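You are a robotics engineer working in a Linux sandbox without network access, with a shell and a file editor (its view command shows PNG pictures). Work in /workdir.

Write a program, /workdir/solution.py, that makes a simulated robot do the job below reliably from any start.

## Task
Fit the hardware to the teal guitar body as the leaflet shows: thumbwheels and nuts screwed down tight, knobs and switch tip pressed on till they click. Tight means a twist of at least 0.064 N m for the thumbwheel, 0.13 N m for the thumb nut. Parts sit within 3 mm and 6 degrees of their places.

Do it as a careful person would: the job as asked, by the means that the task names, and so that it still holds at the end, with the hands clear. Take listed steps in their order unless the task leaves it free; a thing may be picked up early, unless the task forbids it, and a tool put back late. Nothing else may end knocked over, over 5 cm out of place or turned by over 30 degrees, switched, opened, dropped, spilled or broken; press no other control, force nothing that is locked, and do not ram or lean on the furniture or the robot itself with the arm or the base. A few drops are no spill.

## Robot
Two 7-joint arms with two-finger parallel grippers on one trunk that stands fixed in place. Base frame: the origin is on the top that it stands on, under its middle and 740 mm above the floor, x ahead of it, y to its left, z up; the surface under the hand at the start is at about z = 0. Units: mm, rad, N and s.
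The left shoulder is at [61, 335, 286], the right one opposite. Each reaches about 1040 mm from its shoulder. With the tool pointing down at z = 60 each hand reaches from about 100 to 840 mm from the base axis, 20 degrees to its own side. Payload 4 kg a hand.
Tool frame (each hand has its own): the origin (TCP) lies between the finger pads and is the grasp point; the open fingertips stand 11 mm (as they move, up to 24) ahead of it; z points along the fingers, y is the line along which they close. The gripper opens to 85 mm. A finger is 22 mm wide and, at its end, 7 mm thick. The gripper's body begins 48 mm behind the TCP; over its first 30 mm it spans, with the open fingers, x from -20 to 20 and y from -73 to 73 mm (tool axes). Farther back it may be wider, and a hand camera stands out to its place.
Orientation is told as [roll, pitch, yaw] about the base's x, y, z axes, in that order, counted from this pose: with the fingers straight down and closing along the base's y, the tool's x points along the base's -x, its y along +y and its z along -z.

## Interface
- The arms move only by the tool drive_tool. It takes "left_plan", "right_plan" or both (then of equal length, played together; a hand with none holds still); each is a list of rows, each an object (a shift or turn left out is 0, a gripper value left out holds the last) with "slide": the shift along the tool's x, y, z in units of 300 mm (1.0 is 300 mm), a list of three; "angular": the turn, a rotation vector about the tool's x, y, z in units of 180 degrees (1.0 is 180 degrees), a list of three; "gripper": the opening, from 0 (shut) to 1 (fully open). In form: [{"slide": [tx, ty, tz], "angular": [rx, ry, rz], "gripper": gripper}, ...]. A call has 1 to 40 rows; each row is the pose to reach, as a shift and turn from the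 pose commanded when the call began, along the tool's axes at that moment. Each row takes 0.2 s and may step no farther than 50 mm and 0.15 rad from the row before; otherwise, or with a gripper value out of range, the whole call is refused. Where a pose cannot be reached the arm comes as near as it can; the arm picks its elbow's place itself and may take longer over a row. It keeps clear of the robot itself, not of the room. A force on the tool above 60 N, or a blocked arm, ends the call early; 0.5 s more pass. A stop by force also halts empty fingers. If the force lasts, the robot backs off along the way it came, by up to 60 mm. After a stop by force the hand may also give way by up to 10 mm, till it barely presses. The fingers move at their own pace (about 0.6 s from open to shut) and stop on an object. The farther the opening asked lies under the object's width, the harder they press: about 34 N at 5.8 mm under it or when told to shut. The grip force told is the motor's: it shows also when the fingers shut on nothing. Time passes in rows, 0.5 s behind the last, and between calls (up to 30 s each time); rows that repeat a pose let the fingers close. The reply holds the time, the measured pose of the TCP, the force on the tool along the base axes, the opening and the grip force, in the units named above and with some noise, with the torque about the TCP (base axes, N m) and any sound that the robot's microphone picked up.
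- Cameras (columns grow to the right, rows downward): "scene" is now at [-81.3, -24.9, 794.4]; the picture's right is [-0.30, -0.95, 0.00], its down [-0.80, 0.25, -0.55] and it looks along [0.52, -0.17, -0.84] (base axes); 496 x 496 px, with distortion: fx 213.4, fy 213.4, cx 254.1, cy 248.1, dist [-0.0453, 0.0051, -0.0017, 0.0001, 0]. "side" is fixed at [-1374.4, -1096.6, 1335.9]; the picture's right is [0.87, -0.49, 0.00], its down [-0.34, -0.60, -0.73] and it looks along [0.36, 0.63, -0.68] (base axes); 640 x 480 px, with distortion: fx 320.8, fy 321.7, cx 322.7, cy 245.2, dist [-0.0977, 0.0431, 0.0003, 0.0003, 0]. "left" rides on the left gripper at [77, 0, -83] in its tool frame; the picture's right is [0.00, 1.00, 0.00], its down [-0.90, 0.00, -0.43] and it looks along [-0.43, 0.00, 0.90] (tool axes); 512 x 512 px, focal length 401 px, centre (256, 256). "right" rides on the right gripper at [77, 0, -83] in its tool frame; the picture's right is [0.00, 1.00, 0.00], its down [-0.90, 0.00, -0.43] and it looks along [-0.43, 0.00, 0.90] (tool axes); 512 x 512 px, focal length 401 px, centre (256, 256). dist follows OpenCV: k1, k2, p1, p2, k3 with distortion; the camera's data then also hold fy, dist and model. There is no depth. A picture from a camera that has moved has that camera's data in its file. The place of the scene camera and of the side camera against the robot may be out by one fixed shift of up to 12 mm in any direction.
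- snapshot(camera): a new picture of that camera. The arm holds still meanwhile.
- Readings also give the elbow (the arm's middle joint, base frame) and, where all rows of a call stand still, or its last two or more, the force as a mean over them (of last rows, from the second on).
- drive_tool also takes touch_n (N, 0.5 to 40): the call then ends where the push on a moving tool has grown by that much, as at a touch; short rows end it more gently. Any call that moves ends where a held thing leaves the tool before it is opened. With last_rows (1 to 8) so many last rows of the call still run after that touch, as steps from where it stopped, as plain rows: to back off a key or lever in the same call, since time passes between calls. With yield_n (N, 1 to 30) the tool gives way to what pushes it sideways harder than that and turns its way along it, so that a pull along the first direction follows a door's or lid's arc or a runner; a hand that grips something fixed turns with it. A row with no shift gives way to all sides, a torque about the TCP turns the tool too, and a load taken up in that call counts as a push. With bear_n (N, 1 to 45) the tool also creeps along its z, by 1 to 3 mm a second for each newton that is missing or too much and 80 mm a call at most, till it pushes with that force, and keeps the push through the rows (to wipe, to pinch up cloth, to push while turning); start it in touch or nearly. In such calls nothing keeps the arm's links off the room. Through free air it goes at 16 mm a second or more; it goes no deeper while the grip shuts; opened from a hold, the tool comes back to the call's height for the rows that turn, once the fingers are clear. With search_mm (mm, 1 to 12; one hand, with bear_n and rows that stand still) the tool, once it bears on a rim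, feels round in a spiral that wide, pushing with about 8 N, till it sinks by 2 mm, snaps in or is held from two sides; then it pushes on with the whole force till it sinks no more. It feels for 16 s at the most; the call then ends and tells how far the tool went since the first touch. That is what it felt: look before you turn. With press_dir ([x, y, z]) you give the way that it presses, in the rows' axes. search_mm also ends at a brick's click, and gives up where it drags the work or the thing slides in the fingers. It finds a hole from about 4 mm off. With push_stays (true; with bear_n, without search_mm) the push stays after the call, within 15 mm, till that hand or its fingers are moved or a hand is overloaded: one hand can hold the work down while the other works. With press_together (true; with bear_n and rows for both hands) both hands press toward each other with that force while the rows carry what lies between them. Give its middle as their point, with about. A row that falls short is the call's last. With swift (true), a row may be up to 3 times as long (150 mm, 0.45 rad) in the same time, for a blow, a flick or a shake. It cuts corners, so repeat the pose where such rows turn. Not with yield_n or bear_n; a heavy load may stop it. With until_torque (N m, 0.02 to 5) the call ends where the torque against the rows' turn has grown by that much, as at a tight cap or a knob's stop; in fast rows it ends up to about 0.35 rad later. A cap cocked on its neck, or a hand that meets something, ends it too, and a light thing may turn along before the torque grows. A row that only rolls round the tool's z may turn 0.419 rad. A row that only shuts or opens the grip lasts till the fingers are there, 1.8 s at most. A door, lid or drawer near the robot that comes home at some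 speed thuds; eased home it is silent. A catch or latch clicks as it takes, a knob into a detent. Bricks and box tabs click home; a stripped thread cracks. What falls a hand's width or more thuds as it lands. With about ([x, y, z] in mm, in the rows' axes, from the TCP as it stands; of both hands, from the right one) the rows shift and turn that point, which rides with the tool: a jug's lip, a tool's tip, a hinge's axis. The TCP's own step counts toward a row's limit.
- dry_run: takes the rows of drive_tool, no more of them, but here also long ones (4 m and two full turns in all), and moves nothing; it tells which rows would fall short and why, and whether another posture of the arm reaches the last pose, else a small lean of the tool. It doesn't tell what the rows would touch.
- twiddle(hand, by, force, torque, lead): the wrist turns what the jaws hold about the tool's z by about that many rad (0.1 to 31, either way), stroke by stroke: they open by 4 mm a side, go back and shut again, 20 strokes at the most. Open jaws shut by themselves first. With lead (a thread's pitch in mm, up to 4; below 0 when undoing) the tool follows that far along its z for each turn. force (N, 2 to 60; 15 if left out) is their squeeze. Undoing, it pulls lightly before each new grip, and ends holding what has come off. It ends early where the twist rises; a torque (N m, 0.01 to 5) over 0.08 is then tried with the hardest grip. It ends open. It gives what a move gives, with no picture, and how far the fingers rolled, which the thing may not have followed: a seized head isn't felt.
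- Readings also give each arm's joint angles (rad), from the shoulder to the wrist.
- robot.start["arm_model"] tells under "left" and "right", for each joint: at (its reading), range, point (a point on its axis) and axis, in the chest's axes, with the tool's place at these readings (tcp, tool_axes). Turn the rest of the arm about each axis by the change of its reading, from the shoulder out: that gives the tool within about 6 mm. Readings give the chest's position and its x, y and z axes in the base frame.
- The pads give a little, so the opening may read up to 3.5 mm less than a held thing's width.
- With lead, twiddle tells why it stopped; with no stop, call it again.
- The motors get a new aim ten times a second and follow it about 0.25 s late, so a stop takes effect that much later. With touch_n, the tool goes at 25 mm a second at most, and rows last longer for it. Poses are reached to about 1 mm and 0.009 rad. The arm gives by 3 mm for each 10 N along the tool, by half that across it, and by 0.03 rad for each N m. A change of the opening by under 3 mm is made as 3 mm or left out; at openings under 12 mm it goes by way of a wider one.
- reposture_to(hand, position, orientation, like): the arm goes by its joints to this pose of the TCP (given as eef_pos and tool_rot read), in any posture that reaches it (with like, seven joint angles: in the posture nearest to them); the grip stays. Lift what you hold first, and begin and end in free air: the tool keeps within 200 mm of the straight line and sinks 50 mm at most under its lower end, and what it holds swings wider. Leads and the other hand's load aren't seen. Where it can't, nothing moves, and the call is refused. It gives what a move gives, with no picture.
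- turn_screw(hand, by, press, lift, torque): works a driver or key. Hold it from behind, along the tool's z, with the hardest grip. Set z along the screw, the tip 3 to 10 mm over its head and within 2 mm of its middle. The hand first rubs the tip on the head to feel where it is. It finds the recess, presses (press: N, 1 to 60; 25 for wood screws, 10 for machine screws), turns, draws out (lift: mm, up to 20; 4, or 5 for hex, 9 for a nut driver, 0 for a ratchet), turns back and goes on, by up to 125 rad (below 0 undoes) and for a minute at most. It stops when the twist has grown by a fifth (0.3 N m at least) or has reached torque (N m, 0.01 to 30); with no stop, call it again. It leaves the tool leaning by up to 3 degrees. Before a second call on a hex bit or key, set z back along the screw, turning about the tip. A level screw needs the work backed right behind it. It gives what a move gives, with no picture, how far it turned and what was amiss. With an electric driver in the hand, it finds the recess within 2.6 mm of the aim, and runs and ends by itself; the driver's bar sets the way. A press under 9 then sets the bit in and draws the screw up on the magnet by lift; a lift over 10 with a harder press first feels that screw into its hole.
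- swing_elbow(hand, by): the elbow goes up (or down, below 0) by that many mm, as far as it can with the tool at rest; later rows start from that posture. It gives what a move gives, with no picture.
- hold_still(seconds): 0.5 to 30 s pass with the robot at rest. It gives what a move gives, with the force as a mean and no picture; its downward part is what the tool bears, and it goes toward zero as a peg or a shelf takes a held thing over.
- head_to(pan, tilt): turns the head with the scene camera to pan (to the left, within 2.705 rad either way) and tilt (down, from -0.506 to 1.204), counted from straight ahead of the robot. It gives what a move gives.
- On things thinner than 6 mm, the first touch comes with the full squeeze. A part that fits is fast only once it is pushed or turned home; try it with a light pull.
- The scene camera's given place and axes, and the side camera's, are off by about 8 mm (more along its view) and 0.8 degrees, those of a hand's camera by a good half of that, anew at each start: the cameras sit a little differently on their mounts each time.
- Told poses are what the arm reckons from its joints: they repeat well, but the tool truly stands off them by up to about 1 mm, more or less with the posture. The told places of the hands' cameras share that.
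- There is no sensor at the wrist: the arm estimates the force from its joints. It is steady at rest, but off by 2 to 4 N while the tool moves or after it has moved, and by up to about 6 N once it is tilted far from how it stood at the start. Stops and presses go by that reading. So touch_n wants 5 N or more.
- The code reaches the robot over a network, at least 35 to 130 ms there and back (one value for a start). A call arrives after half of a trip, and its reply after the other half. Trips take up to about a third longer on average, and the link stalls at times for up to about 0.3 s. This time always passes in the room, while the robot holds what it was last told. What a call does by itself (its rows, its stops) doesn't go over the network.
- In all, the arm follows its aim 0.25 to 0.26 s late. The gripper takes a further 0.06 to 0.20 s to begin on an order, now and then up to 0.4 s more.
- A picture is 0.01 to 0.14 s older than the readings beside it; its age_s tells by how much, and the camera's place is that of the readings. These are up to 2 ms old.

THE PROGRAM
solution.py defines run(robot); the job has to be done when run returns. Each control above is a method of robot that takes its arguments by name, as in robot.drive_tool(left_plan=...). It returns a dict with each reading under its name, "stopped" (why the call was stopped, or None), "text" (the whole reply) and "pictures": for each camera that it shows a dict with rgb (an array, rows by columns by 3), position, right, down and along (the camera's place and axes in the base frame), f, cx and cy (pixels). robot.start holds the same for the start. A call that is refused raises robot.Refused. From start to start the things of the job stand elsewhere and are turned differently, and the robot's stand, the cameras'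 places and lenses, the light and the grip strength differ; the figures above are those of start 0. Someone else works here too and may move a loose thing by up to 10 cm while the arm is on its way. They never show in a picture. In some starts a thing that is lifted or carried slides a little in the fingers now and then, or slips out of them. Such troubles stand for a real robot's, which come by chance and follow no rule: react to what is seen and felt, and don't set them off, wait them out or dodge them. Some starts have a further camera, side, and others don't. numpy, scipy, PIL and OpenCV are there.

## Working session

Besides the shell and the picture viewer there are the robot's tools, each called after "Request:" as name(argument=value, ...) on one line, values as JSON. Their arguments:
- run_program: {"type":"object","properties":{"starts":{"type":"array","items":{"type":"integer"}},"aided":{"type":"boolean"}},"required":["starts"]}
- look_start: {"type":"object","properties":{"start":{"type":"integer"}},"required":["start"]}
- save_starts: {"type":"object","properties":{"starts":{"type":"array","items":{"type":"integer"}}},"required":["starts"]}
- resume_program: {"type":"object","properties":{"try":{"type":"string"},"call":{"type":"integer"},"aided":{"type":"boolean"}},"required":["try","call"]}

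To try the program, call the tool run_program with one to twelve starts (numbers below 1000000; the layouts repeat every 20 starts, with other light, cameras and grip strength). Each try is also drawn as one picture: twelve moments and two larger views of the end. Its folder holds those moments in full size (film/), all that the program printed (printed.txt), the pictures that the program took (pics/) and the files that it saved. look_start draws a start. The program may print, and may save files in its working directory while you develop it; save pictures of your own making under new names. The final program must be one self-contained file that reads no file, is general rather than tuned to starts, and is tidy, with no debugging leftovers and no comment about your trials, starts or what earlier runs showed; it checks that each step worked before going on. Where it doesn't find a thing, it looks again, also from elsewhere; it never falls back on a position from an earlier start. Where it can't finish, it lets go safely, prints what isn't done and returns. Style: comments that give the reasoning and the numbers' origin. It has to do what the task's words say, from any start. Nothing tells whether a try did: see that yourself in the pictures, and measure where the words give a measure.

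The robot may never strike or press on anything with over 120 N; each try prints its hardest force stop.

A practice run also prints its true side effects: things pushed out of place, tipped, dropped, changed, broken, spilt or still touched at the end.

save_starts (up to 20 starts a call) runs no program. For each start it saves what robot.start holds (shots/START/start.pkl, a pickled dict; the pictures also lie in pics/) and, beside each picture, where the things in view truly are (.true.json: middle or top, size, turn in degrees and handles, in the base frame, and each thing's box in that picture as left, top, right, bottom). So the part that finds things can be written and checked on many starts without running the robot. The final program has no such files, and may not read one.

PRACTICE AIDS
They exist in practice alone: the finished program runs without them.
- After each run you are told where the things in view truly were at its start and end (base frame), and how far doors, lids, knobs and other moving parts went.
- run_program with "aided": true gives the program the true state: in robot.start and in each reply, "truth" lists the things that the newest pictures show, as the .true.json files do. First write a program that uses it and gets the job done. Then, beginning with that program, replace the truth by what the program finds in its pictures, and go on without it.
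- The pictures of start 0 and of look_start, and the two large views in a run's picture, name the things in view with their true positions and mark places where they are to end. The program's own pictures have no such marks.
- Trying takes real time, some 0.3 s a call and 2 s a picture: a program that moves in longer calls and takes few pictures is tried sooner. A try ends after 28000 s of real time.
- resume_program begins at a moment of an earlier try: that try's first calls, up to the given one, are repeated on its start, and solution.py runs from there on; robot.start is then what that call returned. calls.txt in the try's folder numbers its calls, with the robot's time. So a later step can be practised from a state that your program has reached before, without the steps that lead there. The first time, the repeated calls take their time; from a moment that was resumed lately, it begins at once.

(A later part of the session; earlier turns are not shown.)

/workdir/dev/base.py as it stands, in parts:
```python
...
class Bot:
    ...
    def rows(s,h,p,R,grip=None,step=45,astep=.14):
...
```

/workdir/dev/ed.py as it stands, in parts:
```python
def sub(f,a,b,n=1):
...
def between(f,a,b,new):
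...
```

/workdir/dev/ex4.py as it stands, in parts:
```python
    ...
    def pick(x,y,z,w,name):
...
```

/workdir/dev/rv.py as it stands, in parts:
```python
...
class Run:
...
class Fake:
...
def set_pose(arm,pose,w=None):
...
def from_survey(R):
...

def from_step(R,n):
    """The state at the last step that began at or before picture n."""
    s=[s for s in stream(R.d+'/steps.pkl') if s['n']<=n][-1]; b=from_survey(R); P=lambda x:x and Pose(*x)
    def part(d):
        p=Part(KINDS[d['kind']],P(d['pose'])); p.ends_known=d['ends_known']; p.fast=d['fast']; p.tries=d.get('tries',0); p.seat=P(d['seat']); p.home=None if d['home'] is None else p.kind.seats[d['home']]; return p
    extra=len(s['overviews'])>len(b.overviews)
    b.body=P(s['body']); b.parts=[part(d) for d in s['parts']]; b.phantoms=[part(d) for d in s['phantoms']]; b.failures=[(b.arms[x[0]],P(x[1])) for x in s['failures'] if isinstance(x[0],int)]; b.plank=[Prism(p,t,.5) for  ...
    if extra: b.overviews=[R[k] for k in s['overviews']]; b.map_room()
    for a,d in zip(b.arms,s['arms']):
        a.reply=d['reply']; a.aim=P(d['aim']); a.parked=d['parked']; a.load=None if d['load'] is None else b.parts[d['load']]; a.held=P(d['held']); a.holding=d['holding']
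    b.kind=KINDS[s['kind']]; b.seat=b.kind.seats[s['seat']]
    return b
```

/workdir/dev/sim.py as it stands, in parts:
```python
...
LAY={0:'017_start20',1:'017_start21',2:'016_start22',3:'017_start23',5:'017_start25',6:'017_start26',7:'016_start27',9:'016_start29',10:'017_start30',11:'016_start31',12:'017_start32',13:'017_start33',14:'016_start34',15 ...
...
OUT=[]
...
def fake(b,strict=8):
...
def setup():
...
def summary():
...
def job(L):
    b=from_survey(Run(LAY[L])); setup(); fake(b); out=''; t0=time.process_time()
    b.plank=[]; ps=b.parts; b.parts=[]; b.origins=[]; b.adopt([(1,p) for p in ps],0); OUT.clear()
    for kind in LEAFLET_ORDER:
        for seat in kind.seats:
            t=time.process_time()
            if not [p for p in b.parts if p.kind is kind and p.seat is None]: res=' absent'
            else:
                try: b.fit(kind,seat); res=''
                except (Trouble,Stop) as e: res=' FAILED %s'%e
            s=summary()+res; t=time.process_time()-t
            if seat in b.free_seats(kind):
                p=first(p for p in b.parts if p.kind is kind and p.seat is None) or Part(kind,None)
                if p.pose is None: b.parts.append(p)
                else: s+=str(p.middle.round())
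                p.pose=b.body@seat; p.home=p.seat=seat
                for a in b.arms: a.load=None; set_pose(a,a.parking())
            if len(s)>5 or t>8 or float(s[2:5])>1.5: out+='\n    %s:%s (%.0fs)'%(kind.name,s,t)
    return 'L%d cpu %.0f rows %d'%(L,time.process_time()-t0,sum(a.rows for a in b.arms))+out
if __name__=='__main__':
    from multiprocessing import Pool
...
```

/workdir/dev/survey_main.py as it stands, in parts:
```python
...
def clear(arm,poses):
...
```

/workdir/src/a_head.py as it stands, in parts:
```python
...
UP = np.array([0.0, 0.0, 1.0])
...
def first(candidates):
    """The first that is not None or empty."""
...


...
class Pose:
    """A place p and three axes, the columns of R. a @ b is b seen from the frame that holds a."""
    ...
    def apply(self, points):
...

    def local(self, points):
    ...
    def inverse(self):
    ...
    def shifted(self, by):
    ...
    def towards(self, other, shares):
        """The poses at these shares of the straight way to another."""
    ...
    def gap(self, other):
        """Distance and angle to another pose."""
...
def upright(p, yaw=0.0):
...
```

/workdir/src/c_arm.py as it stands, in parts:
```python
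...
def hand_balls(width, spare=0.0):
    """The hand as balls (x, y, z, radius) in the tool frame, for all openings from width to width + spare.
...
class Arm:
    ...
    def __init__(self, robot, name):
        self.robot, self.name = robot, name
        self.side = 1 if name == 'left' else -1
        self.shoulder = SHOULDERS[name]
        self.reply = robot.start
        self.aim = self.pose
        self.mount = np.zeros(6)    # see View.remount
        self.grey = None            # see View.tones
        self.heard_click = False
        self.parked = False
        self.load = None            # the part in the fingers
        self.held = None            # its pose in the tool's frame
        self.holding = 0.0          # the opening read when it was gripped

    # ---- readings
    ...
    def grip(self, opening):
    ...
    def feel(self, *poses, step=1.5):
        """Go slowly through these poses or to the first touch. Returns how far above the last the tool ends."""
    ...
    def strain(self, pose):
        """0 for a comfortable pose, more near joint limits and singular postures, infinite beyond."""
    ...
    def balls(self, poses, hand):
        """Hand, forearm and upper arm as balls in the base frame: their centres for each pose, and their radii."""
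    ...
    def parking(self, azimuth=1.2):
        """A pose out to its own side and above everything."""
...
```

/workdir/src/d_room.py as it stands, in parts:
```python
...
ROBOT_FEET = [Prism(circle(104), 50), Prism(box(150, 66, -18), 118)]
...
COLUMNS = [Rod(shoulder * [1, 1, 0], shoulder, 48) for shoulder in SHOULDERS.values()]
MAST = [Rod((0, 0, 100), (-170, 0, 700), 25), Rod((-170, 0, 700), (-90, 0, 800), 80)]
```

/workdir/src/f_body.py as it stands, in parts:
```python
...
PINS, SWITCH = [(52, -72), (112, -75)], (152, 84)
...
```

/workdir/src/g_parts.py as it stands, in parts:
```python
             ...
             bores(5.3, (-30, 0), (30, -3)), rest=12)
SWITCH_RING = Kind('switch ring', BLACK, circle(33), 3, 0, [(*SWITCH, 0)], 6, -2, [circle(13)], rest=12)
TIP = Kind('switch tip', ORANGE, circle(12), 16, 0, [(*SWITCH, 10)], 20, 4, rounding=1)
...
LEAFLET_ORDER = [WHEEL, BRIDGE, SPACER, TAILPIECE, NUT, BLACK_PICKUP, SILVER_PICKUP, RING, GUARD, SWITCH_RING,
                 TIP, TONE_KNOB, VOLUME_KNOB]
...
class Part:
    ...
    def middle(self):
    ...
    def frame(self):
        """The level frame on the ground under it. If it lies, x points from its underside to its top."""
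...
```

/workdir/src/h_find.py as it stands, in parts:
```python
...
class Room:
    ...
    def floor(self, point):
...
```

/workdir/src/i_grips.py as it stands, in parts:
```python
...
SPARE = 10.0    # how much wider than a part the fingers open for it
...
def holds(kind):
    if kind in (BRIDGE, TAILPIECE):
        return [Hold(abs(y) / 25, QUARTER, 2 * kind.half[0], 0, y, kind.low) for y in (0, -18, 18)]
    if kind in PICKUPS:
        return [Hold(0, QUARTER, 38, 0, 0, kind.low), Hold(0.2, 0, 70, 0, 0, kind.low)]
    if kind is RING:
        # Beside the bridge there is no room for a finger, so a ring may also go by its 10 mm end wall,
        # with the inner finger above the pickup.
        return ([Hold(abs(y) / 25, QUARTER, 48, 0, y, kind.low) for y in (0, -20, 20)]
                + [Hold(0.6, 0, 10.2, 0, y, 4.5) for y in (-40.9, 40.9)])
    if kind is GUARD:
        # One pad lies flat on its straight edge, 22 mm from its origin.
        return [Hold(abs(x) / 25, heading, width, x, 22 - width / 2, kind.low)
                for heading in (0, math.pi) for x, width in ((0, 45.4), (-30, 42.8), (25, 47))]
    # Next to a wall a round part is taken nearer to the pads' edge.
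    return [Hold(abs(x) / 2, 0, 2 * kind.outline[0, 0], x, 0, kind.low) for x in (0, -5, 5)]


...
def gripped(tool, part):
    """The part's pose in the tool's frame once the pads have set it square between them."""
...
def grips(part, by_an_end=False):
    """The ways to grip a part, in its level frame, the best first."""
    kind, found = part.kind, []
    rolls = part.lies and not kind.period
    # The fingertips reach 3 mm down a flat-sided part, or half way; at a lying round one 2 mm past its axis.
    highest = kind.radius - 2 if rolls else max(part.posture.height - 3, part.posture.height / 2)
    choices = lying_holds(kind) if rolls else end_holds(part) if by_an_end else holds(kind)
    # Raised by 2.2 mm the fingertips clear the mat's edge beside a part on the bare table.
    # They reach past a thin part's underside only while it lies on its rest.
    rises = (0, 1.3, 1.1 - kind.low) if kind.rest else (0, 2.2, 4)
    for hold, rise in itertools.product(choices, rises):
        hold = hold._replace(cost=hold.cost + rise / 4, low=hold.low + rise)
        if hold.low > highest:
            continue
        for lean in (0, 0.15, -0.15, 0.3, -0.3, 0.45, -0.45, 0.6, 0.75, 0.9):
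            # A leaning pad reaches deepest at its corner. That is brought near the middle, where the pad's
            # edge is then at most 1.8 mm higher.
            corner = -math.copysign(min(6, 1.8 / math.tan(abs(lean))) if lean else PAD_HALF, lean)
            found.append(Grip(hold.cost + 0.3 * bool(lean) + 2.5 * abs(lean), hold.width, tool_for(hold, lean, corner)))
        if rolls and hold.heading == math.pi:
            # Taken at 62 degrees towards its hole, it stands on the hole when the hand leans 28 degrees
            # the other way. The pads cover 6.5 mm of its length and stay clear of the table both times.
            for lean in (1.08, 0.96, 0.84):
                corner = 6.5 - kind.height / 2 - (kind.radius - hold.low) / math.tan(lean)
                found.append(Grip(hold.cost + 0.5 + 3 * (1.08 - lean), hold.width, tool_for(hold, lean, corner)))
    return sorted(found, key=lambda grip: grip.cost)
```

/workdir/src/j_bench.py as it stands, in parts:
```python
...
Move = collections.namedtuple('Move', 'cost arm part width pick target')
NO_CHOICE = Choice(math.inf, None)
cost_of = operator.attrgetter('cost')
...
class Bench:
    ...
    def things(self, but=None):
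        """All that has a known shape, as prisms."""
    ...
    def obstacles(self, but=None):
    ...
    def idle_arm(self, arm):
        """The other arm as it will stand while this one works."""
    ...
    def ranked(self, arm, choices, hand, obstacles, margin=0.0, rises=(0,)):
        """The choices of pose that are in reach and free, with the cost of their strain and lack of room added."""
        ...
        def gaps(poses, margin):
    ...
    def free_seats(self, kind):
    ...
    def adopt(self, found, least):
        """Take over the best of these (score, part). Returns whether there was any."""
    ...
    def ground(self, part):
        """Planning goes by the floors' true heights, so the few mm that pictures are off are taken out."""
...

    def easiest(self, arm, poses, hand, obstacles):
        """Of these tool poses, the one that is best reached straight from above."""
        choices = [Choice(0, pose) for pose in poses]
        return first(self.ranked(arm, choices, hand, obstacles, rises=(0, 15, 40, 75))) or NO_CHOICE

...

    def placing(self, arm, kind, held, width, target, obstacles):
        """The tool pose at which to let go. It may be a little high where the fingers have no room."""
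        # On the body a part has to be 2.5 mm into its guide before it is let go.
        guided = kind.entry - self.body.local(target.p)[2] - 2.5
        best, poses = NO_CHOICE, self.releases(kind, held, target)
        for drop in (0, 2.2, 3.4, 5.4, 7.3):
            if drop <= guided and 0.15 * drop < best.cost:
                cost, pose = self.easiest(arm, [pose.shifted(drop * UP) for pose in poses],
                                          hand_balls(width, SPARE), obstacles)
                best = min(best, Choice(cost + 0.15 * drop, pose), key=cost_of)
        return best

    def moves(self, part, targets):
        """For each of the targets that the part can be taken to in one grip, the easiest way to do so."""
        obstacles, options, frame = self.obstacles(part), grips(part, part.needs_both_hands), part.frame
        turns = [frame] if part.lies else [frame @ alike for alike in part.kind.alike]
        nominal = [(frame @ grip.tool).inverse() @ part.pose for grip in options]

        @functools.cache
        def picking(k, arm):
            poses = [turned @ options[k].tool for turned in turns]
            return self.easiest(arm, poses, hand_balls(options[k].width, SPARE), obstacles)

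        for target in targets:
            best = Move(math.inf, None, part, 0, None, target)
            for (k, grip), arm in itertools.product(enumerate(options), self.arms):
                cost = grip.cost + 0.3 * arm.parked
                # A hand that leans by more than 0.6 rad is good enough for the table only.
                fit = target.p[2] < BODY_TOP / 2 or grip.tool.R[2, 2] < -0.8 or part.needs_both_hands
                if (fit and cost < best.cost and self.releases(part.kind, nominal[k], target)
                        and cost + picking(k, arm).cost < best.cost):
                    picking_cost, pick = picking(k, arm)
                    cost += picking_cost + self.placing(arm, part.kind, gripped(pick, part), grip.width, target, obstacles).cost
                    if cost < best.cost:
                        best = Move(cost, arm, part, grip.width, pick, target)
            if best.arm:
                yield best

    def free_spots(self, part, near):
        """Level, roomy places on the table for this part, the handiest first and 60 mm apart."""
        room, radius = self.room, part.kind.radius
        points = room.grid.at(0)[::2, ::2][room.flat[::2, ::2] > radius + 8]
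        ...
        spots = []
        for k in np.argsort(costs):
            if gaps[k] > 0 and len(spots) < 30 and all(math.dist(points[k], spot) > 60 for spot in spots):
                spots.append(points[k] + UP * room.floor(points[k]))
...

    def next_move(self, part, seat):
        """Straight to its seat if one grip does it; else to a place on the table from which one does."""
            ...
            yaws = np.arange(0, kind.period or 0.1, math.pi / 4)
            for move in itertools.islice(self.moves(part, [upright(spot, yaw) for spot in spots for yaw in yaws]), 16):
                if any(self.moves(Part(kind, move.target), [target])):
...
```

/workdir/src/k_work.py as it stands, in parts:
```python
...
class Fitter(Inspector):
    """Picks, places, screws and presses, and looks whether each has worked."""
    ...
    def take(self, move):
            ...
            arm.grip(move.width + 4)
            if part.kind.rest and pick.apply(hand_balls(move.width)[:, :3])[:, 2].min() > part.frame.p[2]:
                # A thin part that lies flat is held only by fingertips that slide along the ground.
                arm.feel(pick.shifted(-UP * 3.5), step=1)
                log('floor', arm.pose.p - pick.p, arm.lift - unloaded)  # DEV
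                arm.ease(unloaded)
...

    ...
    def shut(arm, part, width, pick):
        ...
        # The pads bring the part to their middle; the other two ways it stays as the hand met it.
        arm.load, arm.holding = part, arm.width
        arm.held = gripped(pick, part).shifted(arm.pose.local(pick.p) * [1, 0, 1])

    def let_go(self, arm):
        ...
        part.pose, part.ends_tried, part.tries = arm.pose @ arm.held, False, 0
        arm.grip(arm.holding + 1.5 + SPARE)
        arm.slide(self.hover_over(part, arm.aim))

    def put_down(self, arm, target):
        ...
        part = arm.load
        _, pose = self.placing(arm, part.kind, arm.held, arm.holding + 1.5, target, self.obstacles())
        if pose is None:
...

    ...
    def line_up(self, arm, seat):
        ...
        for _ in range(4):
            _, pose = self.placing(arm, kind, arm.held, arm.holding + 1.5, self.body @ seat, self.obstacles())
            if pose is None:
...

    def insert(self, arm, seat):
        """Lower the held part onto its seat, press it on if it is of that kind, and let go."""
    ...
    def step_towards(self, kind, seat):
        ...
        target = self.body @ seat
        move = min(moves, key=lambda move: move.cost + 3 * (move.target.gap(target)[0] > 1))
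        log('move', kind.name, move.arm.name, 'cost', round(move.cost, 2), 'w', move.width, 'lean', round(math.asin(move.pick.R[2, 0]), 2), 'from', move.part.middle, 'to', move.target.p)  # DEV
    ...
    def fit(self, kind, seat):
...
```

```bash
cd /workdir; sed -i 's/float(s\[2:5\])>1.5/float(s[2:5])>2.4/; s/len(s)>5 or t>8/len(s)>11 or t>8/' dev/sim.py; time python dev/sim.py 2 3 5 6 7 9 10 11 12 13 14 15 16 17 19 2>&1 | cut -c1-260
```

```text
L2 cpu 16 rows 2952
    bridge: FAILED no move[379. 436.   6.] (0s)
    pickup ring: r2.5/-0.15 (1s)
    pickup ring: l2.9 (1s)
    switch tip: l0.1 r1.6/1.08 l1.5 (8s)
L3 cpu 20 rows 3025
    switch tip: l2.2/-0.45 r1.7/1.08 r1.3 (12s)
L5 cpu 17 rows 2812
    switch tip: [neither hand gets to [171. 364.  59.]] r2.6/-0.3 r2.4/0.84 l1.6 (8s)
L6 cpu 18 rows 2949
    thumbwheel: r2.9/-0.3 (1s)
    pickguard: r3.3/-0.15 (1s)
    switch tip: l0.9/-0.15 r1.9/1.08rrrrrrrrrrrr viarrrrrr viarrrrrr viarrrrrr via via l1.7 (10s)
L7 cpu 22 rows 2791
    pickguard: r4.2/-0.15 [the pickguard cannot be brought to its seat in this ] [the pickguard cannot be brought to its seat in this ] r3.4/-0.15 (1s)
    switch tip: r0.3 l1.8/1.08 r1.4 (12s)
L9 cpu 16 rows 2909
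    bridge: r2.9 (0s)
    pickguard: r3.4/-0.3 (1s)
    switch tip: l1.2/-0.3 r2.1/1.08 l1.4 (7s)
L10 cpu 33 rows 2825
    thumb nut: r6.1/-0.45 nvR [goal] r7.6/-0.45 nvR [goal] r9.1/-0.45 nvR [goal] r9.2/-0.3R [goal] r10./-0.45 nvR [goal] r10./-0.3R [goal] r11./-0.45R [goal] r12./-0.45 nvR [goal] r12./-0.3R [goal] r12./-0.45R [goal] r13./-0.45 nvR [goal] r13./-0.3R [goal] FAI
    pickguard: r1.8 r3.9/-0.45 (2s)
    switch tip: r0.2 r1.8/1.08 r1.1 (9s)
multiprocessing.pool.RemoteTraceback: 
"""
Traceback (most recent call last):
  File "/workdir/dev/sim.py", line 63, in job
    if len(s)>11 or t>8 or float(s[2:5])>2.4: out+='\n    %s:%s (%.0fs)'%(kind.name,s,t)
                           ~~~~~^^^^^^^^
ValueError: could not convert string to float: 'bse'
"""

The above exception was the direct cause of the following exception:

Traceback (most recent call last):
  File "/workdir/dev/sim.py", line 67, in <module>
    for r in Pool(2,maxtasksperchild=1).imap(job,[int(a) for a in sys.argv[1:]] or sorted(LAY)): print(r,flush=True)
             ~~~~~~~~~~~~~~~~~~~~~~~~~~~~~~~^^^^^^^^^^^^^^^^^^^^^^^^^^^^^^^^^^^^^^^^^^^^^^^^^^^
ValueError: could not convert string to float: 'bse'
real	1m41.378s
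user	3m15.067s
sys	0m4.410s
```

```bash
cd /workdir; sed -i "s/if len(s)>11 or t>8 or float(s\[2:5\])>2.4/if (len(s)>11 and kind is not TIP) or len(s)>34 or t>20 or s[2:5]>'2.6'/" dev/sim.py; time python dev/sim.py 11 12 13 14 15 16 17 19 2>&1 | cut -c1-260
```

```text
L11 cpu 14 rows 2425
    thumbwheel: r4.0/-0.45 (1s)
    thumb nut: absent (0s)
    bridge pickup: l3.5/-0.3 (0s)
    pickguard: r2.7 (1s)
    switch tip:R [goal] r7.9/0.84R [goal] r9.4/0.84R [goal] r10./0.84R [goal] r12./0.84R [goal] r13./0.84R [goal] r15./0.84R [goal] r16./0.84R [goal] r18./0.84R [goal] r19./0.84R [goal] r21./0.84R [goal] r22./0.84R [goal] FAILED goal[ 90. 247.   6.] (6s)
L12 cpu 14 rows 2878
    pickguard: r1.7 r4.4/-0.45 (2s)
    switch tip: r2.7/0.84 r1.2 (3s)
L13 cpu 18 rows 2574
    pickguard: r3.2 (1s)
L14 cpu 16 rows 2993
    thumbwheel: l3.5/-0.3 (1s)
    pickguard: r2.1/-0.15 r4.4/-0.45 (2s)
L15 cpu 14 rows 3135
    tailpiece: r3.0/0.3 (0s)
    switch tip: l5.2/-0.45 r2.7/0.84 l1.4 (7s)
L16 cpu 16 rows 2921
    thumbwheel: r2.5/-0.45rrrrrrrrrr viarrrr via via (1s)
    thumbwheel: l2.7/-0.45 (1s)
    pickup ring: r2.8/-0.15 (2s)
    switch tip: r2.9/-0.15 r1.9/0.84 l1.7/-0.15 (7s)
L17 cpu 16 rows 2965
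    thumbwheel: r3.4/-0.45 (1s)
L19 cpu 16 rows 2965
    bridge: r6.4/0.6 via via via via (1s)
    bridge pickup: l2.8/-0.45 (1s)
    switch tip: l2.8/0.15 r2.2/0.84 l1.4 (6s)
real	1m18.389s
user	2m26.408s
sys	0m3.760s
```

```bash
cd /workdir; cat > /tmp/e6.py <<'EOF'
import sys; sys.path.insert(0,'/workdir/dev')
from ed import *
B='src/j_bench.py'
between(B,'    def next_move(self',None,'''    def by_the_table(self, part, target, layings):
        """The best move to one of these poses on the table, rated by the harder of it and the move after it."""
        best = None
        for move in itertools.islice(self.moves(part, layings), 24):
            if best is None or move.cost < best.cost:
                laid = Part(part.kind, move.target)
                for onward in self.moves(laid, [target if laid.stands else laid.frame]):
                    if best is None or onward.cost < best.cost:
                        best = move._replace(cost=max(move.cost, onward.cost))
            if best and best.cost < max(EASY, move.cost + 0.1):
                break
        return best

    def next_move(self, part, seat):
        """Straight to its seat if one grip does it with ease; else by way of the table if that is easier."""
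        kind, target = part.kind, self.body @ seat
        if part.needs_both_hands:
            return first(self.moves(part, [part.pose]))
        best = first(self.moves(part, [target] * part.stands))
        spots = self.free_spots(part, (part.middle + target.p) / 2 if part.stands else part.middle)
        yaws = np.arange(8) * math.pi / 4
        stages = [[upright(spot, yaw) for spot in spots for yaw in yaws if yaw < (kind.period or 0.1)]]
        if not part.stands:
            # What cannot be stood up in one grip is first laid down with its hole where a hand can lean towards.
            own = part.frame.inverse() @ part.pose if part.lies else kind.lying.offset
            stages.append([upright(spot, yaw) @ own for spot in spots[:12] for yaw in yaws])
        for extra, layings in enumerate(stages, 1):
            if best is None or best.cost > EASY + extra:
                move = self.by_the_table(part, target, layings)
                if move and (best is None or move.cost + extra < best.cost):
                    best = move._replace(cost=move.cost + extra)
        return best
''')
sub(B,'''NO_CHOICE = Choice''','''EASY = 2.8      # the cost up to which no better move is looked for
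NO_CHOICE = Choice''')
sub(B,'''    def easiest(self, arm, poses, hand, obstacles):''','''    def easiest(self, arm, poses, hand, obstacles, margin=0.0):''')
sub(B,"self.ranked(arm, choices, hand, obstacles, rises=(0, 15, 40, 75))","self.ranked(arm, choices, hand, obstacles, margin, (0, 15, 40, 75))")
sub(B,"def placing(self, arm, kind, held, width, target, obstacles):","def placing(self, arm, kind, held, width, target, obstacles, margin=0.0):")
sub(B,"hand_balls(width, SPARE), obstacles)\n                best","hand_balls(width, SPARE), obstacles, margin)\n                best")
sub(B,'''                    cost += picking_cost + self.placing(arm, part.kind, gripped(pick, part), grip.width, target, obstacles).cost
''','''                    # The true grip will be up to half a mm off the planned one.
                    cost += picking_cost + self.placing(arm, part.kind, gripped(pick, part), grip.width, target,
                                                        obstacles, 0.5).cost
''')
K='src/k_work.py'
sub(K,"arm.holding + 1.5, self.body @ seat","arm.across, self.body @ seat")
sub(K,"arm.holding + 1.5, target","arm.across, target")
sub(K,"arm.grip(arm.holding + 1.5 + SPARE)","arm.grip(arm.across + SPARE)")
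sub(K,"arm.load, arm.holding = part, arm.width","arm.load, arm.across, arm.holding = part, width, arm.width")
sub(K,"move = min(moves, key=lambda move: move.cost + 3 * (move.target.gap(target)[0] > 1))","move = min(moves, key=cost_of)")
sub('src/c_arm.py','''        self.holding = 0.0          # the opening read when it was gripped
''','''        self.across = 0.0           # its width between the pads
        self.holding = 0.0          # the opening read when it was gripped
''')
sub('dev/rv.py',"a.holding=d['holding']","a.holding=d['holding']; a.across=a.holding+1")
EOF
python /tmp/e6.py; time python dev/sim.py 7 10 11 12 14 15 19 0 2>&1 | cut -c1-260; python dev/t_near.py 016_start22 379 436 5 0 40 3
```

```text
L7 cpu 33 rows 2787
    pickguard: r4.3 r3.3/-0.15 (12s)
    switch tip: r4.8 l3.8/0.96 r1.6 (10s)
L10 cpu 60 rows 2785
    thumb nut: r6.2/-0.45 nvR [goal] r7.7/-0.45 nvR [goal] r9.2/-0.45 nvR [goal] r9.3/-0.3R [goal] r10./-0.45 nvR [goal] r10./-0.3R [goal] r11./-0.45R [goal] r12./-0.45 nvR [goal] r12./-0.3R [goal] r12./-0.45R [goal] r13./-0.45 nvR [goal] r13./-0.3R [goal] FAI
    pickguard: r4.4 r3.4/-0.3 (11s)
    switch tip: r4.5 r3.5/0.96 r1.3 (5s)
L11 cpu 23 rows 2426
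    thumbwheel: r4.4/-0.45 (2s)
    thumb nut: absent (0s)
    bridge pickup: l3.9/-0.3 (1s)
    pickguard: r2.8 (1s)
    switch tip:R [goal] r9.1/0.84R [goal] r10./0.84R [goal] r12./0.84R [goal] r13./0.84R [goal] r15./0.84R [goal] r16./0.84R [goal] r18./0.84R [goal] r19./0.84R [goal] r21./0.84R [goal] r22./0.84R [goal] r24./0.84R [goal] FAILED goal[ 90. 247.   6.] (12s)
L12 cpu 31 rows 2839
    pickup ring: r2.7/-0.15 (0s)
    pickguard: r5.4 r4.4/-0.45 (17s)
    switch tip: r3.8/0.84 r1.4 (3s)
L14 cpu 31 rows 2606
    thumbwheel: l3.9/-0.3 (2s)
    pickguard: r5.4 r4.4/-0.45 (17s)
    switch tip: FAILED no move[ 60. -62.   6.] (2s)
L15 cpu 14 rows 3325
    tailpiece: r3.0/0.3 (0s)
    switch ring: r1.2 [the switch ring cannot be brought to its seat in thi] [the switch ring cannot be brought to its seat in thi] r1.8 [the switch ring cannot be brought to its seat in thi] [the switch ring cannot be brought to its seat in thi] r1.8/-0.15 [t
    switch tip: l7.2/-0.45 r3.9/0.84 l1.6 (3s)
L19 cpu 15 rows 2984
    bridge: r6.7/0.6 via via via via (1s)
    bridge pickup: l3.2/-0.45 (1s)
    switch tip: l4.6 r3.5/0.84 l1.6 (3s)
L0 cpu 13 rows 2628
    pickguard: r2.9 (1s)
    switch tip: r4.6 r3.6/0.96 r1.3 (4s)
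[6, 8, 9]
real	2m11.481s
user	4m2.133s
sys	0m3.639s
```

View /workdir/dev/v/m.png

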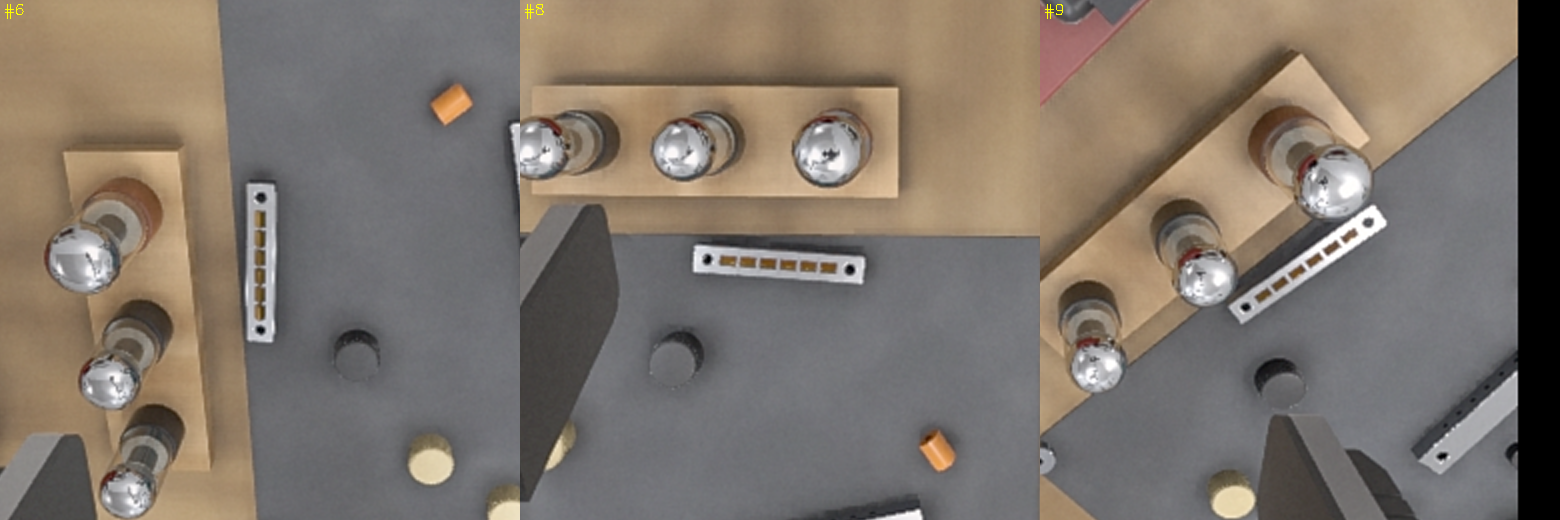

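```bash
cd /workdir; cat > /tmp/e7.py <<'EOF'
import sys; sys.path.insert(0,'/workdir/dev')
from ed import *
B='src/j_bench.py'
between(B,'    def by_the_table(self','    def next_move','''    def by_the_table(self, part, target, layings):
        """The best move to one of these poses on the table, rated by the harder of it and the move after it."""
        best, found = None, 0
        for move in self.moves(part, layings):
            laid = Part(part.kind, move.target)
            if best is None or move.cost < best.cost:
                for onward in self.moves(laid, [target if laid.stands else laid.frame]):
                    move = move._replace(cost=max(move.cost, onward.cost))
                    best, found = min(best or move, move, key=cost_of), found + 1
            if best and best.cost < EASY or found > 12:
                break
        return best

''')
sub(B,"EASY = 2.8 ","EASY = 2.2 ")
sub(B,"for spot in spots for yaw in yaws if yaw < (kind.period or 0.1)]]","for yaw in yaws if yaw < (kind.period or 0.1)]]".replace("for yaw","for spot in spots for yaw"))
sub(B,"spots = self.free_spots(part, (part.middle + target.p) / 2 if part.stands else part.middle)\n","spots = self.free_spots(part, (part.middle + target.p) / 2)\n")
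sub(B,"len(spots) < 30","len(spots) < 20")
sub(B,"for spot in spots[:12] for yaw in yaws]","for spot in spots for yaw in yaws]")
sub(B,"(0, 2.2, 3.4, 5.4, 7.3)","(0, 2.2, 3.45, 5.4, 7.3)")
sub('src/g_parts.py',"[(*SWITCH, 0)], 6, -2,","[(*SWITCH, 0)], 6, -1.9,")
sub('src/i_grips.py',"for y in (0, -18, 18)]","for y in (0, -18, 18, -33, 33)]")
sub('src/k_work.py','''            if part.kind.rest and pick.apply(hand_balls(move.width)[:, :3])[:, 2].min() > part.frame.p[2]:
                # A thin part that lies flat is held only by fingertips that slide along the ground.
                arm.feel(pick.shifted(-UP * 3.5), step=1)
''','''            low = pick.apply(hand_balls(move.width)[:, :3])[:, 2].min() - part.frame.p[2]
            if part.kind.rest and low > 0:
                # A thin part that lies flat is held only by fingertips that slide along the ground.
                arm.feel(pick.shifted(UP * (part.kind.low - low)), step=1)
''')
EOF
python /tmp/e7.py; time python dev/sim.py 2 7 10 11 12 14 15 19 2>&1 | cut -c1-260
cat > dev/t_opt.py <<'EOF'
import sys; sys.path.insert(0,'/workdir/dev')
from sim import *
L=int(sys.argv[1]); at=np.array([float(sys.argv[2]),float(sys.argv[3])])
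b=from_survey(Run(LAY[L])); part=min(b.parts,key=lambda p:np.linalg.norm(p.middle[:2]-at)); print(part.kind.name,part.middle,part.frame.yaw)
obs=b.obstacles(part); rows=[]
for g in grips(part):
  for al in ([Pose()] if part.lies else part.kind.alike):
    pose=part.frame@al@g.tool
    for a in b.arms:
        s=max(a.strain(pose),a.strain(pose.shifted(50*UP)))
        if s==math.inf: continue
        c,r=a.balls([pose],hand_balls(g.width,SPARE)); c=c+np.array([0,15,40,75]).reshape(-1,1,1,1)*UP
        G=[(o.gaps(c,r).min(),i,np.unravel_index(o.gaps(c,r).argmin(),c.shape[:3])) for i,o in enumerate(obs)]; g0=min(G)
        O=[(o.gaps(c,r).min(),i,np.unravel_index(o.gaps(c,r).argmin(),c.shape[:3])) for i,o in enumerate(b.idle_arm(a)+COLUMNS+MAST)]; g1=min(O)
        rows.append((-min(g0[0]+5,g1[0]),a.name,'grip %.1f lean %.2f head %.2f strain %.1f'%(g.cost,math.asin(pose.R[2,0]),pose.yaw,s),'gap %.1f %s%d ball %d rise %d'%(g0[0],type(obs[g0[1]]).__name__,g0[1],g0[2][2],g0[2][0]),'own %.1f #%d ball %d rise %d'%(g1[0],g1[1],g1[2][2],g1[2][0])))
for r in sorted(rows)[:int(sys.argv[4])]: print(*r[1:])
EOF
python dev/t_opt.py 10 15 270 10; python dev/t_opt.py 11 90 247 8;  python dev/t_opt.py 2 379 436 6; python dev/t_opt.py 19 88 449 6
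```

```text
L2 cpu 14 rows 3047
    bridge: l6.0/-0.45 l1.1/-0.3 (2s)
    pickup ring: l2.9 (0s)
    switch tip: l3.7 r2.7/1.08 r1.5 (4s)
L7 cpu 32 rows 2660
    pickguard: r4.3 r3.3/-0.15 (12s)
    switch tip: r4.6 r3.6/0.96 r1.4 (11s)
L10 cpu 81 rows 2785
    thumb nut: r6.2/-0.45 nvR [goal] r7.7/-0.45 nvR [goal] r9.2/-0.45 nvR [goal] r9.3/-0.3R [goal] r10./-0.45 nvR [goal] r10./-0.3R [goal] r11./-0.45R [goal] r12./-0.45 nvR [goal] r12./-0.3R [goal] r12./-0.45R [goal] r13./-0.45 nvR [goal] r13./-0.3R [goal] FAI
    pickguard: r4.4 r3.4/-0.3 (12s)
    switch tip: r3.6 r2.6/1.08 r1.3 (8s)
L11 cpu 42 rows 2668
    thumbwheel: r4.3/0.75 l1.3 (6s)
    thumb nut: absent (0s)
    bridge pickup: l3.9/-0.3 (3s)
    pickguard: r2.8 (1s)
    switch tip:R [goal] r4.5/-0.45 r3.4/0.96 r1.3 (20s)
L12 cpu 30 rows 2822
    pickup ring: r2.7/-0.15 (0s)
    pickguard: r5.4 r4.4/-0.45 (14s)
    switch tip: r3.7/0.84 r1.6/-0.15 (6s)
L14 cpu 37 rows 2917
    thumbwheel: l3.9/-0.3 (4s)
    pickguard: r5.4/-0.15 r4.4/-0.45 (14s)
    switch tip: l3.9/-0.45 l2.8/1.08 r1.6 (5s)
L15 cpu 21 rows 2999
    tailpiece: r3.0/0.3 (0s)
    switch tip: l6.4/-0.45 r3.6/0.84 r1.5/-0.15 (12s)
L19 cpu 27 rows 3032
    bridge: r6.7/0.6 via via via via (3s)
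    bridge pickup: l1.9/-0.15 l0.7 (1s)
    switch tip: l4.6 r2.9/1.08 l1.6 (13s)
thumb nut [ 15.   268.12   6.  ] 9.973274183374638e-14
right grip 3.9 lean -0.45 head -1.83 strain 1.0 gap 9.3 Prism3 ball 15 rise 0 own 11.5 #3 ball 1 rise 0
right grip 4.5 lean -0.45 head -1.83 strain 1.0 gap 9.3 Prism3 ball 15 rise 0 own 11.5 #3 ball 1 rise 0
right grip 4.9 lean -0.45 head -1.83 strain 1.0 gap 9.3 Prism3 ball 15 rise 0 own 11.5 #3 ball 1 rise 0
right grip 1.4 lean -0.45 head -1.83 strain 1.0 gap 4.5 Prism3 ball 15 rise 0 own 6.5 #3 ball 1 rise 0
right grip 2.0 lean -0.45 head -1.83 strain 1.0 gap 4.5 Prism3 ball 15 rise 0 own 6.5 #3 ball 1 rise 0
right grip 2.4 lean -0.45 head -1.83 strain 1.0 gap 4.5 Prism3 ball 15 rise 0 own 6.5 #3 ball 1 rise 0
right grip 3.9 lean -0.45 head -2.09 strain 0.3 gap -1.0 Prism3 ball 15 rise 0 own 4.2 #5 ball 40 rise 0
right grip 4.5 lean -0.45 head -2.09 strain 0.3 gap -1.0 Prism3 ball 15 rise 0 own 4.2 #5 ball 40 rise 0
right grip 4.9 lean -0.45 head -2.09 strain 0.3 gap -1.0 Prism3 ball 15 rise 0 own 4.2 #5 ball 40 rise 0
right grip 3.5 lean -0.30 head -2.09 strain 0.6 gap 2.5 Prism3 ball 29 rise 0 own 3.9 #3 ball 29 rise 0
switch tip [ 89.51 246.85   6.05] 0.3310661388002529
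right grip 1.4 lean -0.45 head -1.24 strain 0.8 gap 12.0 Prism47 ball 0 rise 0 own 23.5 #3 ball 14 rise 0
right grip 2.0 lean -0.45 head -1.24 strain 0.8 gap 12.0 Prism47 ball 4 rise 0 own 23.5 #3 ball 14 rise 0
right grip 1.1 lean -0.30 head -1.24 strain 1.1 gap 10.5 Prism2 ball 29 rise 0 own 10.6 #3 ball 29 rise 0
right grip 1.6 lean -0.30 head -1.24 strain 1.1 gap 10.5 Prism2 ball 29 rise 0 own 10.6 #3 ball 29 rise 0
right grip 1.2 lean 0.84 head -2.81 strain 1.4 gap 1.8 Prism2 ball 27 rise 0 own 1.8 #3 ball 27 rise 0
right grip 2.5 lean 0.90 head -2.81 strain 1.5 gap 1.2 Prism2 ball 27 rise 0 own 1.2 #3 ball 27 rise 0
right grip 3.1 lean 0.90 head -2.81 strain 1.5 gap 1.2 Prism2 ball 27 rise 0 own 1.2 #3 ball 27 rise 0
right grip 1.8 lean 0.84 head -2.81 strain 1.4 gap 0.3 Prism2 ball 27 rise 0 own 0.3 #3 ball 27 rise 0
bridge [378.8  435.78   6.5 ] 1.5069980112937778
left grip 3.7 lean -0.45 head -0.06 strain 0.0 gap 0.3 Room47 ball 13 rise 0 own 144.6 #3 ball 44 rise 0
left grip 3.3 lean -0.45 head -0.06 strain 0.0 gap 0.2 Room47 ball 13 rise 0 own 144.6 #3 ball 44 rise 0
left grip 2.7 lean -0.45 head -0.06 strain 0.0 gap 0.2 Room47 ball 13 rise 0 own 144.6 #3 ball 44 rise 0
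left grip 2.7 lean -0.45 head -0.06 strain 0.0 gap -2.7 Room47 ball 13 rise 0 own 144.6 #3 ball 44 rise 0
left grip 3.3 lean -0.45 head -0.06 strain 0.0 gap -2.7 Room47 ball 13 rise 0 own 144.6 #3 ball 44 rise 0
left grip 3.7 lean -0.45 head -0.06 strain 0.0 gap -2.7 Room47 ball 13 rise 0 own 144.6 #3 ball 44 rise 0
bridge [ 87.32 449.22   4.5 ] 1.0958708833023296
right grip 4.0 lean 0.75 head 2.67 strain 0.7 gap 12.0 Prism48 ball 0 rise 0 own 19.6 #3 ball 13 rise 0
right grip 4.4 lean 0.90 head 2.67 strain 0.7 gap 12.0 Prism48 ball 0 rise 0 own 24.4 #3 ball 13 rise 0
right grip 4.5 lean 0.75 head 2.67 strain 0.7 gap 12.0 Prism48 ball 0 rise 0 own 19.6 #3 ball 13 rise 0
right grip 4.9 lean 0.90 head 2.67 strain 0.7 gap 12.0 Prism48 ball 0 rise 0 own 24.4 #3 ball 13 rise 0
right grip 3.3 lean 0.90 head 2.67 strain 0.7 gap 12.0 Prism48 ball 0 rise 0 own 16.3 #3 ball 13 rise 0
right grip 3.8 lean 0.90 head 2.67 strain 0.7 gap 12.0 Prism48 ball 0 rise 0 own 16.3 #3 ball 13 rise 0
real	2m47.141s
user	5m4.312s
sys	0m3.164s
```

```bash
cd /workdir; sed -i 's/0.45, -0.45, 0.6, 0.75, 0.9)/0.45, -0.45, 0.6, -0.6, 0.75, 0.9)/' src/i_grips.py
cat > dev/sim2.py <<'EOF'
"""Offline: parts that have fallen near where they were picked."""
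import sys; sys.path.insert(0,'/workdir/dev')
from sim import *
def job(L):
    rng=np.random.default_rng(L+int(os.environ.get('SEED',0)))
    b=from_survey(Run(LAY[L])); setup(); fake(b,3); out=''; t0=time.process_time()
    b.plank=[]; ps=b.parts; b.parts=[]; b.origins=[]; b.adopt([(1,p) for p in ps],0); OUT.clear(); n=0
    for kind in LEAFLET_ORDER:
        for seat in kind.seats:
            t=time.process_time(); loose=[p for p in b.parts if p.kind is kind and p.seat is None]
            if not loose: continue
            p=loose[0]; post=kind.postures[rng.integers(len(kind.postures))]
            if len(kind.postures)>1 and post is kind.standing: post=kind.postures[-1]
            for _ in range(200):
                at=p.middle+rng.uniform(0,1)**2*(b.body.p-p.middle)+rng.normal(0,30,3)
                on=b.things()[0].gaps(at[None]*[1,1,0],1.)[0]<0
                pose=upright([*at[:2],b.body.p[2] if on else b.room.floor(at)],rng.uniform(0,6.28))@post.offset
                pts=np.vstack([pose.apply(kind.corners*s+UP*kind.height*(1-s)/2) for s in (1,.5,0)]); pts[:,2]=pts[:,2].min()+.5
                if min(o.gaps(pts,.01).min() for o in b.things(p)+ROBOT_FEET+[b.room])>0 and (b.things()[0].gaps(pts*[1,1,0],.01)<0).all()==on: break
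            p.pose=pose; others=loose[1:]
            for o in others: o.tries=9
            b.next_move=lambda part,seat,p=p:Fitter.next_move(b,part,seat) if part is p else None
            try: b.fit(kind,seat); res=''
            except (Trouble,Stop) as e: res=' FAILED %s'%e
            s=summary()+res; t=time.process_time()-t; n+=1
            if seat in b.free_seats(kind):
                p.pose=b.body@seat; p.home=p.seat=seat
                for a in b.arms: a.load=None; set_pose(a,a.parking())
            if res or '[' in s or t>30: out+='\n    %s %s %s local %s:%s (%.0fs)'%(kind.name,['stands','lies','inv'][[kind.standing,kind.lying,kind.inverted].index(post)],pose.p.round(),b.body.local(pose.p).round(),s[-150:],t)
    return 'L%d cpu %.0f n %d'%(L,time.process_time()-t0,n)+out
if __name__=='__main__':
    from multiprocessing import Pool
    for r in Pool(2,maxtasksperchild=1).imap(job,[int(a) for a in sys.argv[1:]] or sorted(LAY)): print(r,flush=True)
EOF
time timeout 560 python dev/sim2.py 0 1 3 7 10 12 16 19 2>&1 | cut -c1-260
```

```text
L0 cpu 258 n 19
    thumbwheel lies [369. 147.  12.] local [-234.   20.  -35.]: l4.7/-0.15 r3.4/1.08 l1.3 (47s)
    thumbwheel lies [381. 131.  12.] local [-219.   32.  -35.]: l4.8/-0.6 r3.4/1.08 l1.3 (40s)
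    spacer lies [417. 163.  10.] local [-251.   68.  -36.]: l6.0/0.15 r4.9/1.08 r1.2 (73s)
    spacer lies [284. 117.  10.] local [-205.  -65.  -36.]: FAILED no move (3s)
    bridge pickup inv [ 404. -205.   69.] local [117.  54.  22.]: FAILED no move (0s)
L1 cpu 234 n 19
    thumbwheel lies [363. -90.  55.] local [ 1. 14. 10.]: l4.8 r3.7/0.96 r1.4 (52s)
    thumbwheel lies [359.  27.  55.] local [-115.   10.   10.]: l4.5 r3.7/0.96 r1.4 (48s)
    spacer lies [277.  95.  10.] local [-184.  -73.  -35.]: FAILED no move (3s)
    spacer lies [ 268. -136.   54.] local [ 47. -81.   8.]: l5.4/-0.6 r4.3/1.08 r1.4 (68s)
real	9m20.015s
user	8m15.946s
sys	0m0.857s
```

```bash
cd /workdir; ls src; wc src/*; cat dev/build.sh; cat src/a_head.py
```

```text
a_head.py
b_view.py
c_arm.py
d_room.py
e_edges.py
f_body.py
g_parts.py
h_find.py
i_grips.py
j_bench.py
k_work.py
   105    357   2867 src/a_head.py
   113    640   5230 src/b_view.py
   356   2329  18210 src/c_arm.py
    64    424   3149 src/d_room.py
   162   1081   8099 src/e_edges.py
    78    630   4478 src/f_body.py
   191   1485  11128 src/g_parts.py
   187   1431  11501 src/h_find.py
    88    752   4902 src/i_grips.py
   489   3402  27233 src/j_bench.py
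   574   3682  31052 src/k_work.py
  2407  16213 127849 total
#!/bin/bash
# usage: build.sh final | build.sh dev [extra python]
cd /workdir
if [ "$1" = final ]; then cat src/*.py | grep -v '# DEV$' > solution.py
else cat src/*.py dev/tail.py > solution.py; echo "$2" >> solution.py; fi
python -c "import ast;ast.parse(open('solution.py').read())" && wc -l solution.py
"""Fit the hardware to the teal guitar body in the leaflet's order.

Units are mm, rad and N; places are in the base frame unless a name says otherwise.
"""
import collections
import contextlib
import copy
import functools
import itertools
import math
import operator
import re

import cv2
import numpy as np
from scipy import ndimage
from scipy.spatial.transform import Rotation

UP = np.array([0.0, 0.0, 1.0])


class Trouble(Exception):
    """A step did not work; the text says what was seen or felt."""


class OutOfReach(Trouble):
    """An arm cannot get to a pose; nothing has moved."""


# ---------------------------------------------------------------- geometry

def wrap(angle, period=2 * math.pi):
    return (angle + period / 2) % period - period / 2


def arccos(cosine):
    return math.acos(min(1.0, max(-1.0, cosine)))


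def first(candidates):
    """The first that is not None or empty."""
    return next(filter(None, candidates), None)


def unit(vector):
    return vector / np.maximum(np.linalg.norm(vector, axis=-1, keepdims=True), 1e-9)


def turn(rotation_vector):
    return cv2.Rodrigues(np.array(rotation_vector, float))[0]


def turn_z(angle):
    c, s = math.cos(angle), math.sin(angle)
    return np.array([[c, -s, 0.0], [s, c, 0.0], [0.0, 0.0, 1.0]])


def turn_y(angle):
    c, s = math.cos(angle), math.sin(angle)
    return np.array([[c, 0.0, s], [0.0, 1.0, 0.0], [-s, 0.0, c]])


class Pose:
    """A place p and three axes, the columns of R. a @ b is b seen from the frame that holds a."""

    def __init__(self, p=(0.0, 0.0, 0.0), R=np.eye(3)):
        self.p = np.array(p, float)
        self.R = R

    def __matmul__(self, other):
        return Pose(self.apply(other.p), self.R @ other.R)

    def apply(self, points):
        return np.asarray(points, float) @ self.R.T + self.p

    def local(self, points):
        return (np.asarray(points, float) - self.p) @ self.R

    def inverse(self):
        return Pose(-self.p @ self.R, self.R.T)

    def shifted(self, by):
        return Pose(self.p + by, self.R)

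    def towards(self, other, shares):
        """The poses at these shares of the straight way to another."""
        swing = Rotation.from_matrix(self.R.T @ other.R).as_rotvec()
        return [Pose(self.p + share * (other.p - self.p), self.R @ turn(share * swing)) for share in shares]

    def gap(self, other):
        """Distance and angle to another pose."""
        return np.linalg.norm(other.p - self.p), arccos((np.trace(self.R.T @ other.R) - 1) / 2)

    @property
    def yaw(self):
        return math.atan2(self.R[1, 0], self.R[0, 0])


def upright(p, yaw=0.0):
    return Pose(p, turn_z(yaw))


def tool_axes(heading, lean=0.0):
    """Fingers down and the camera towards heading; a lean above 0 lifts the camera's side."""
    return turn_z(heading) @ np.diag([1.0, -1.0, -1.0]) @ turn_y(lean)
```

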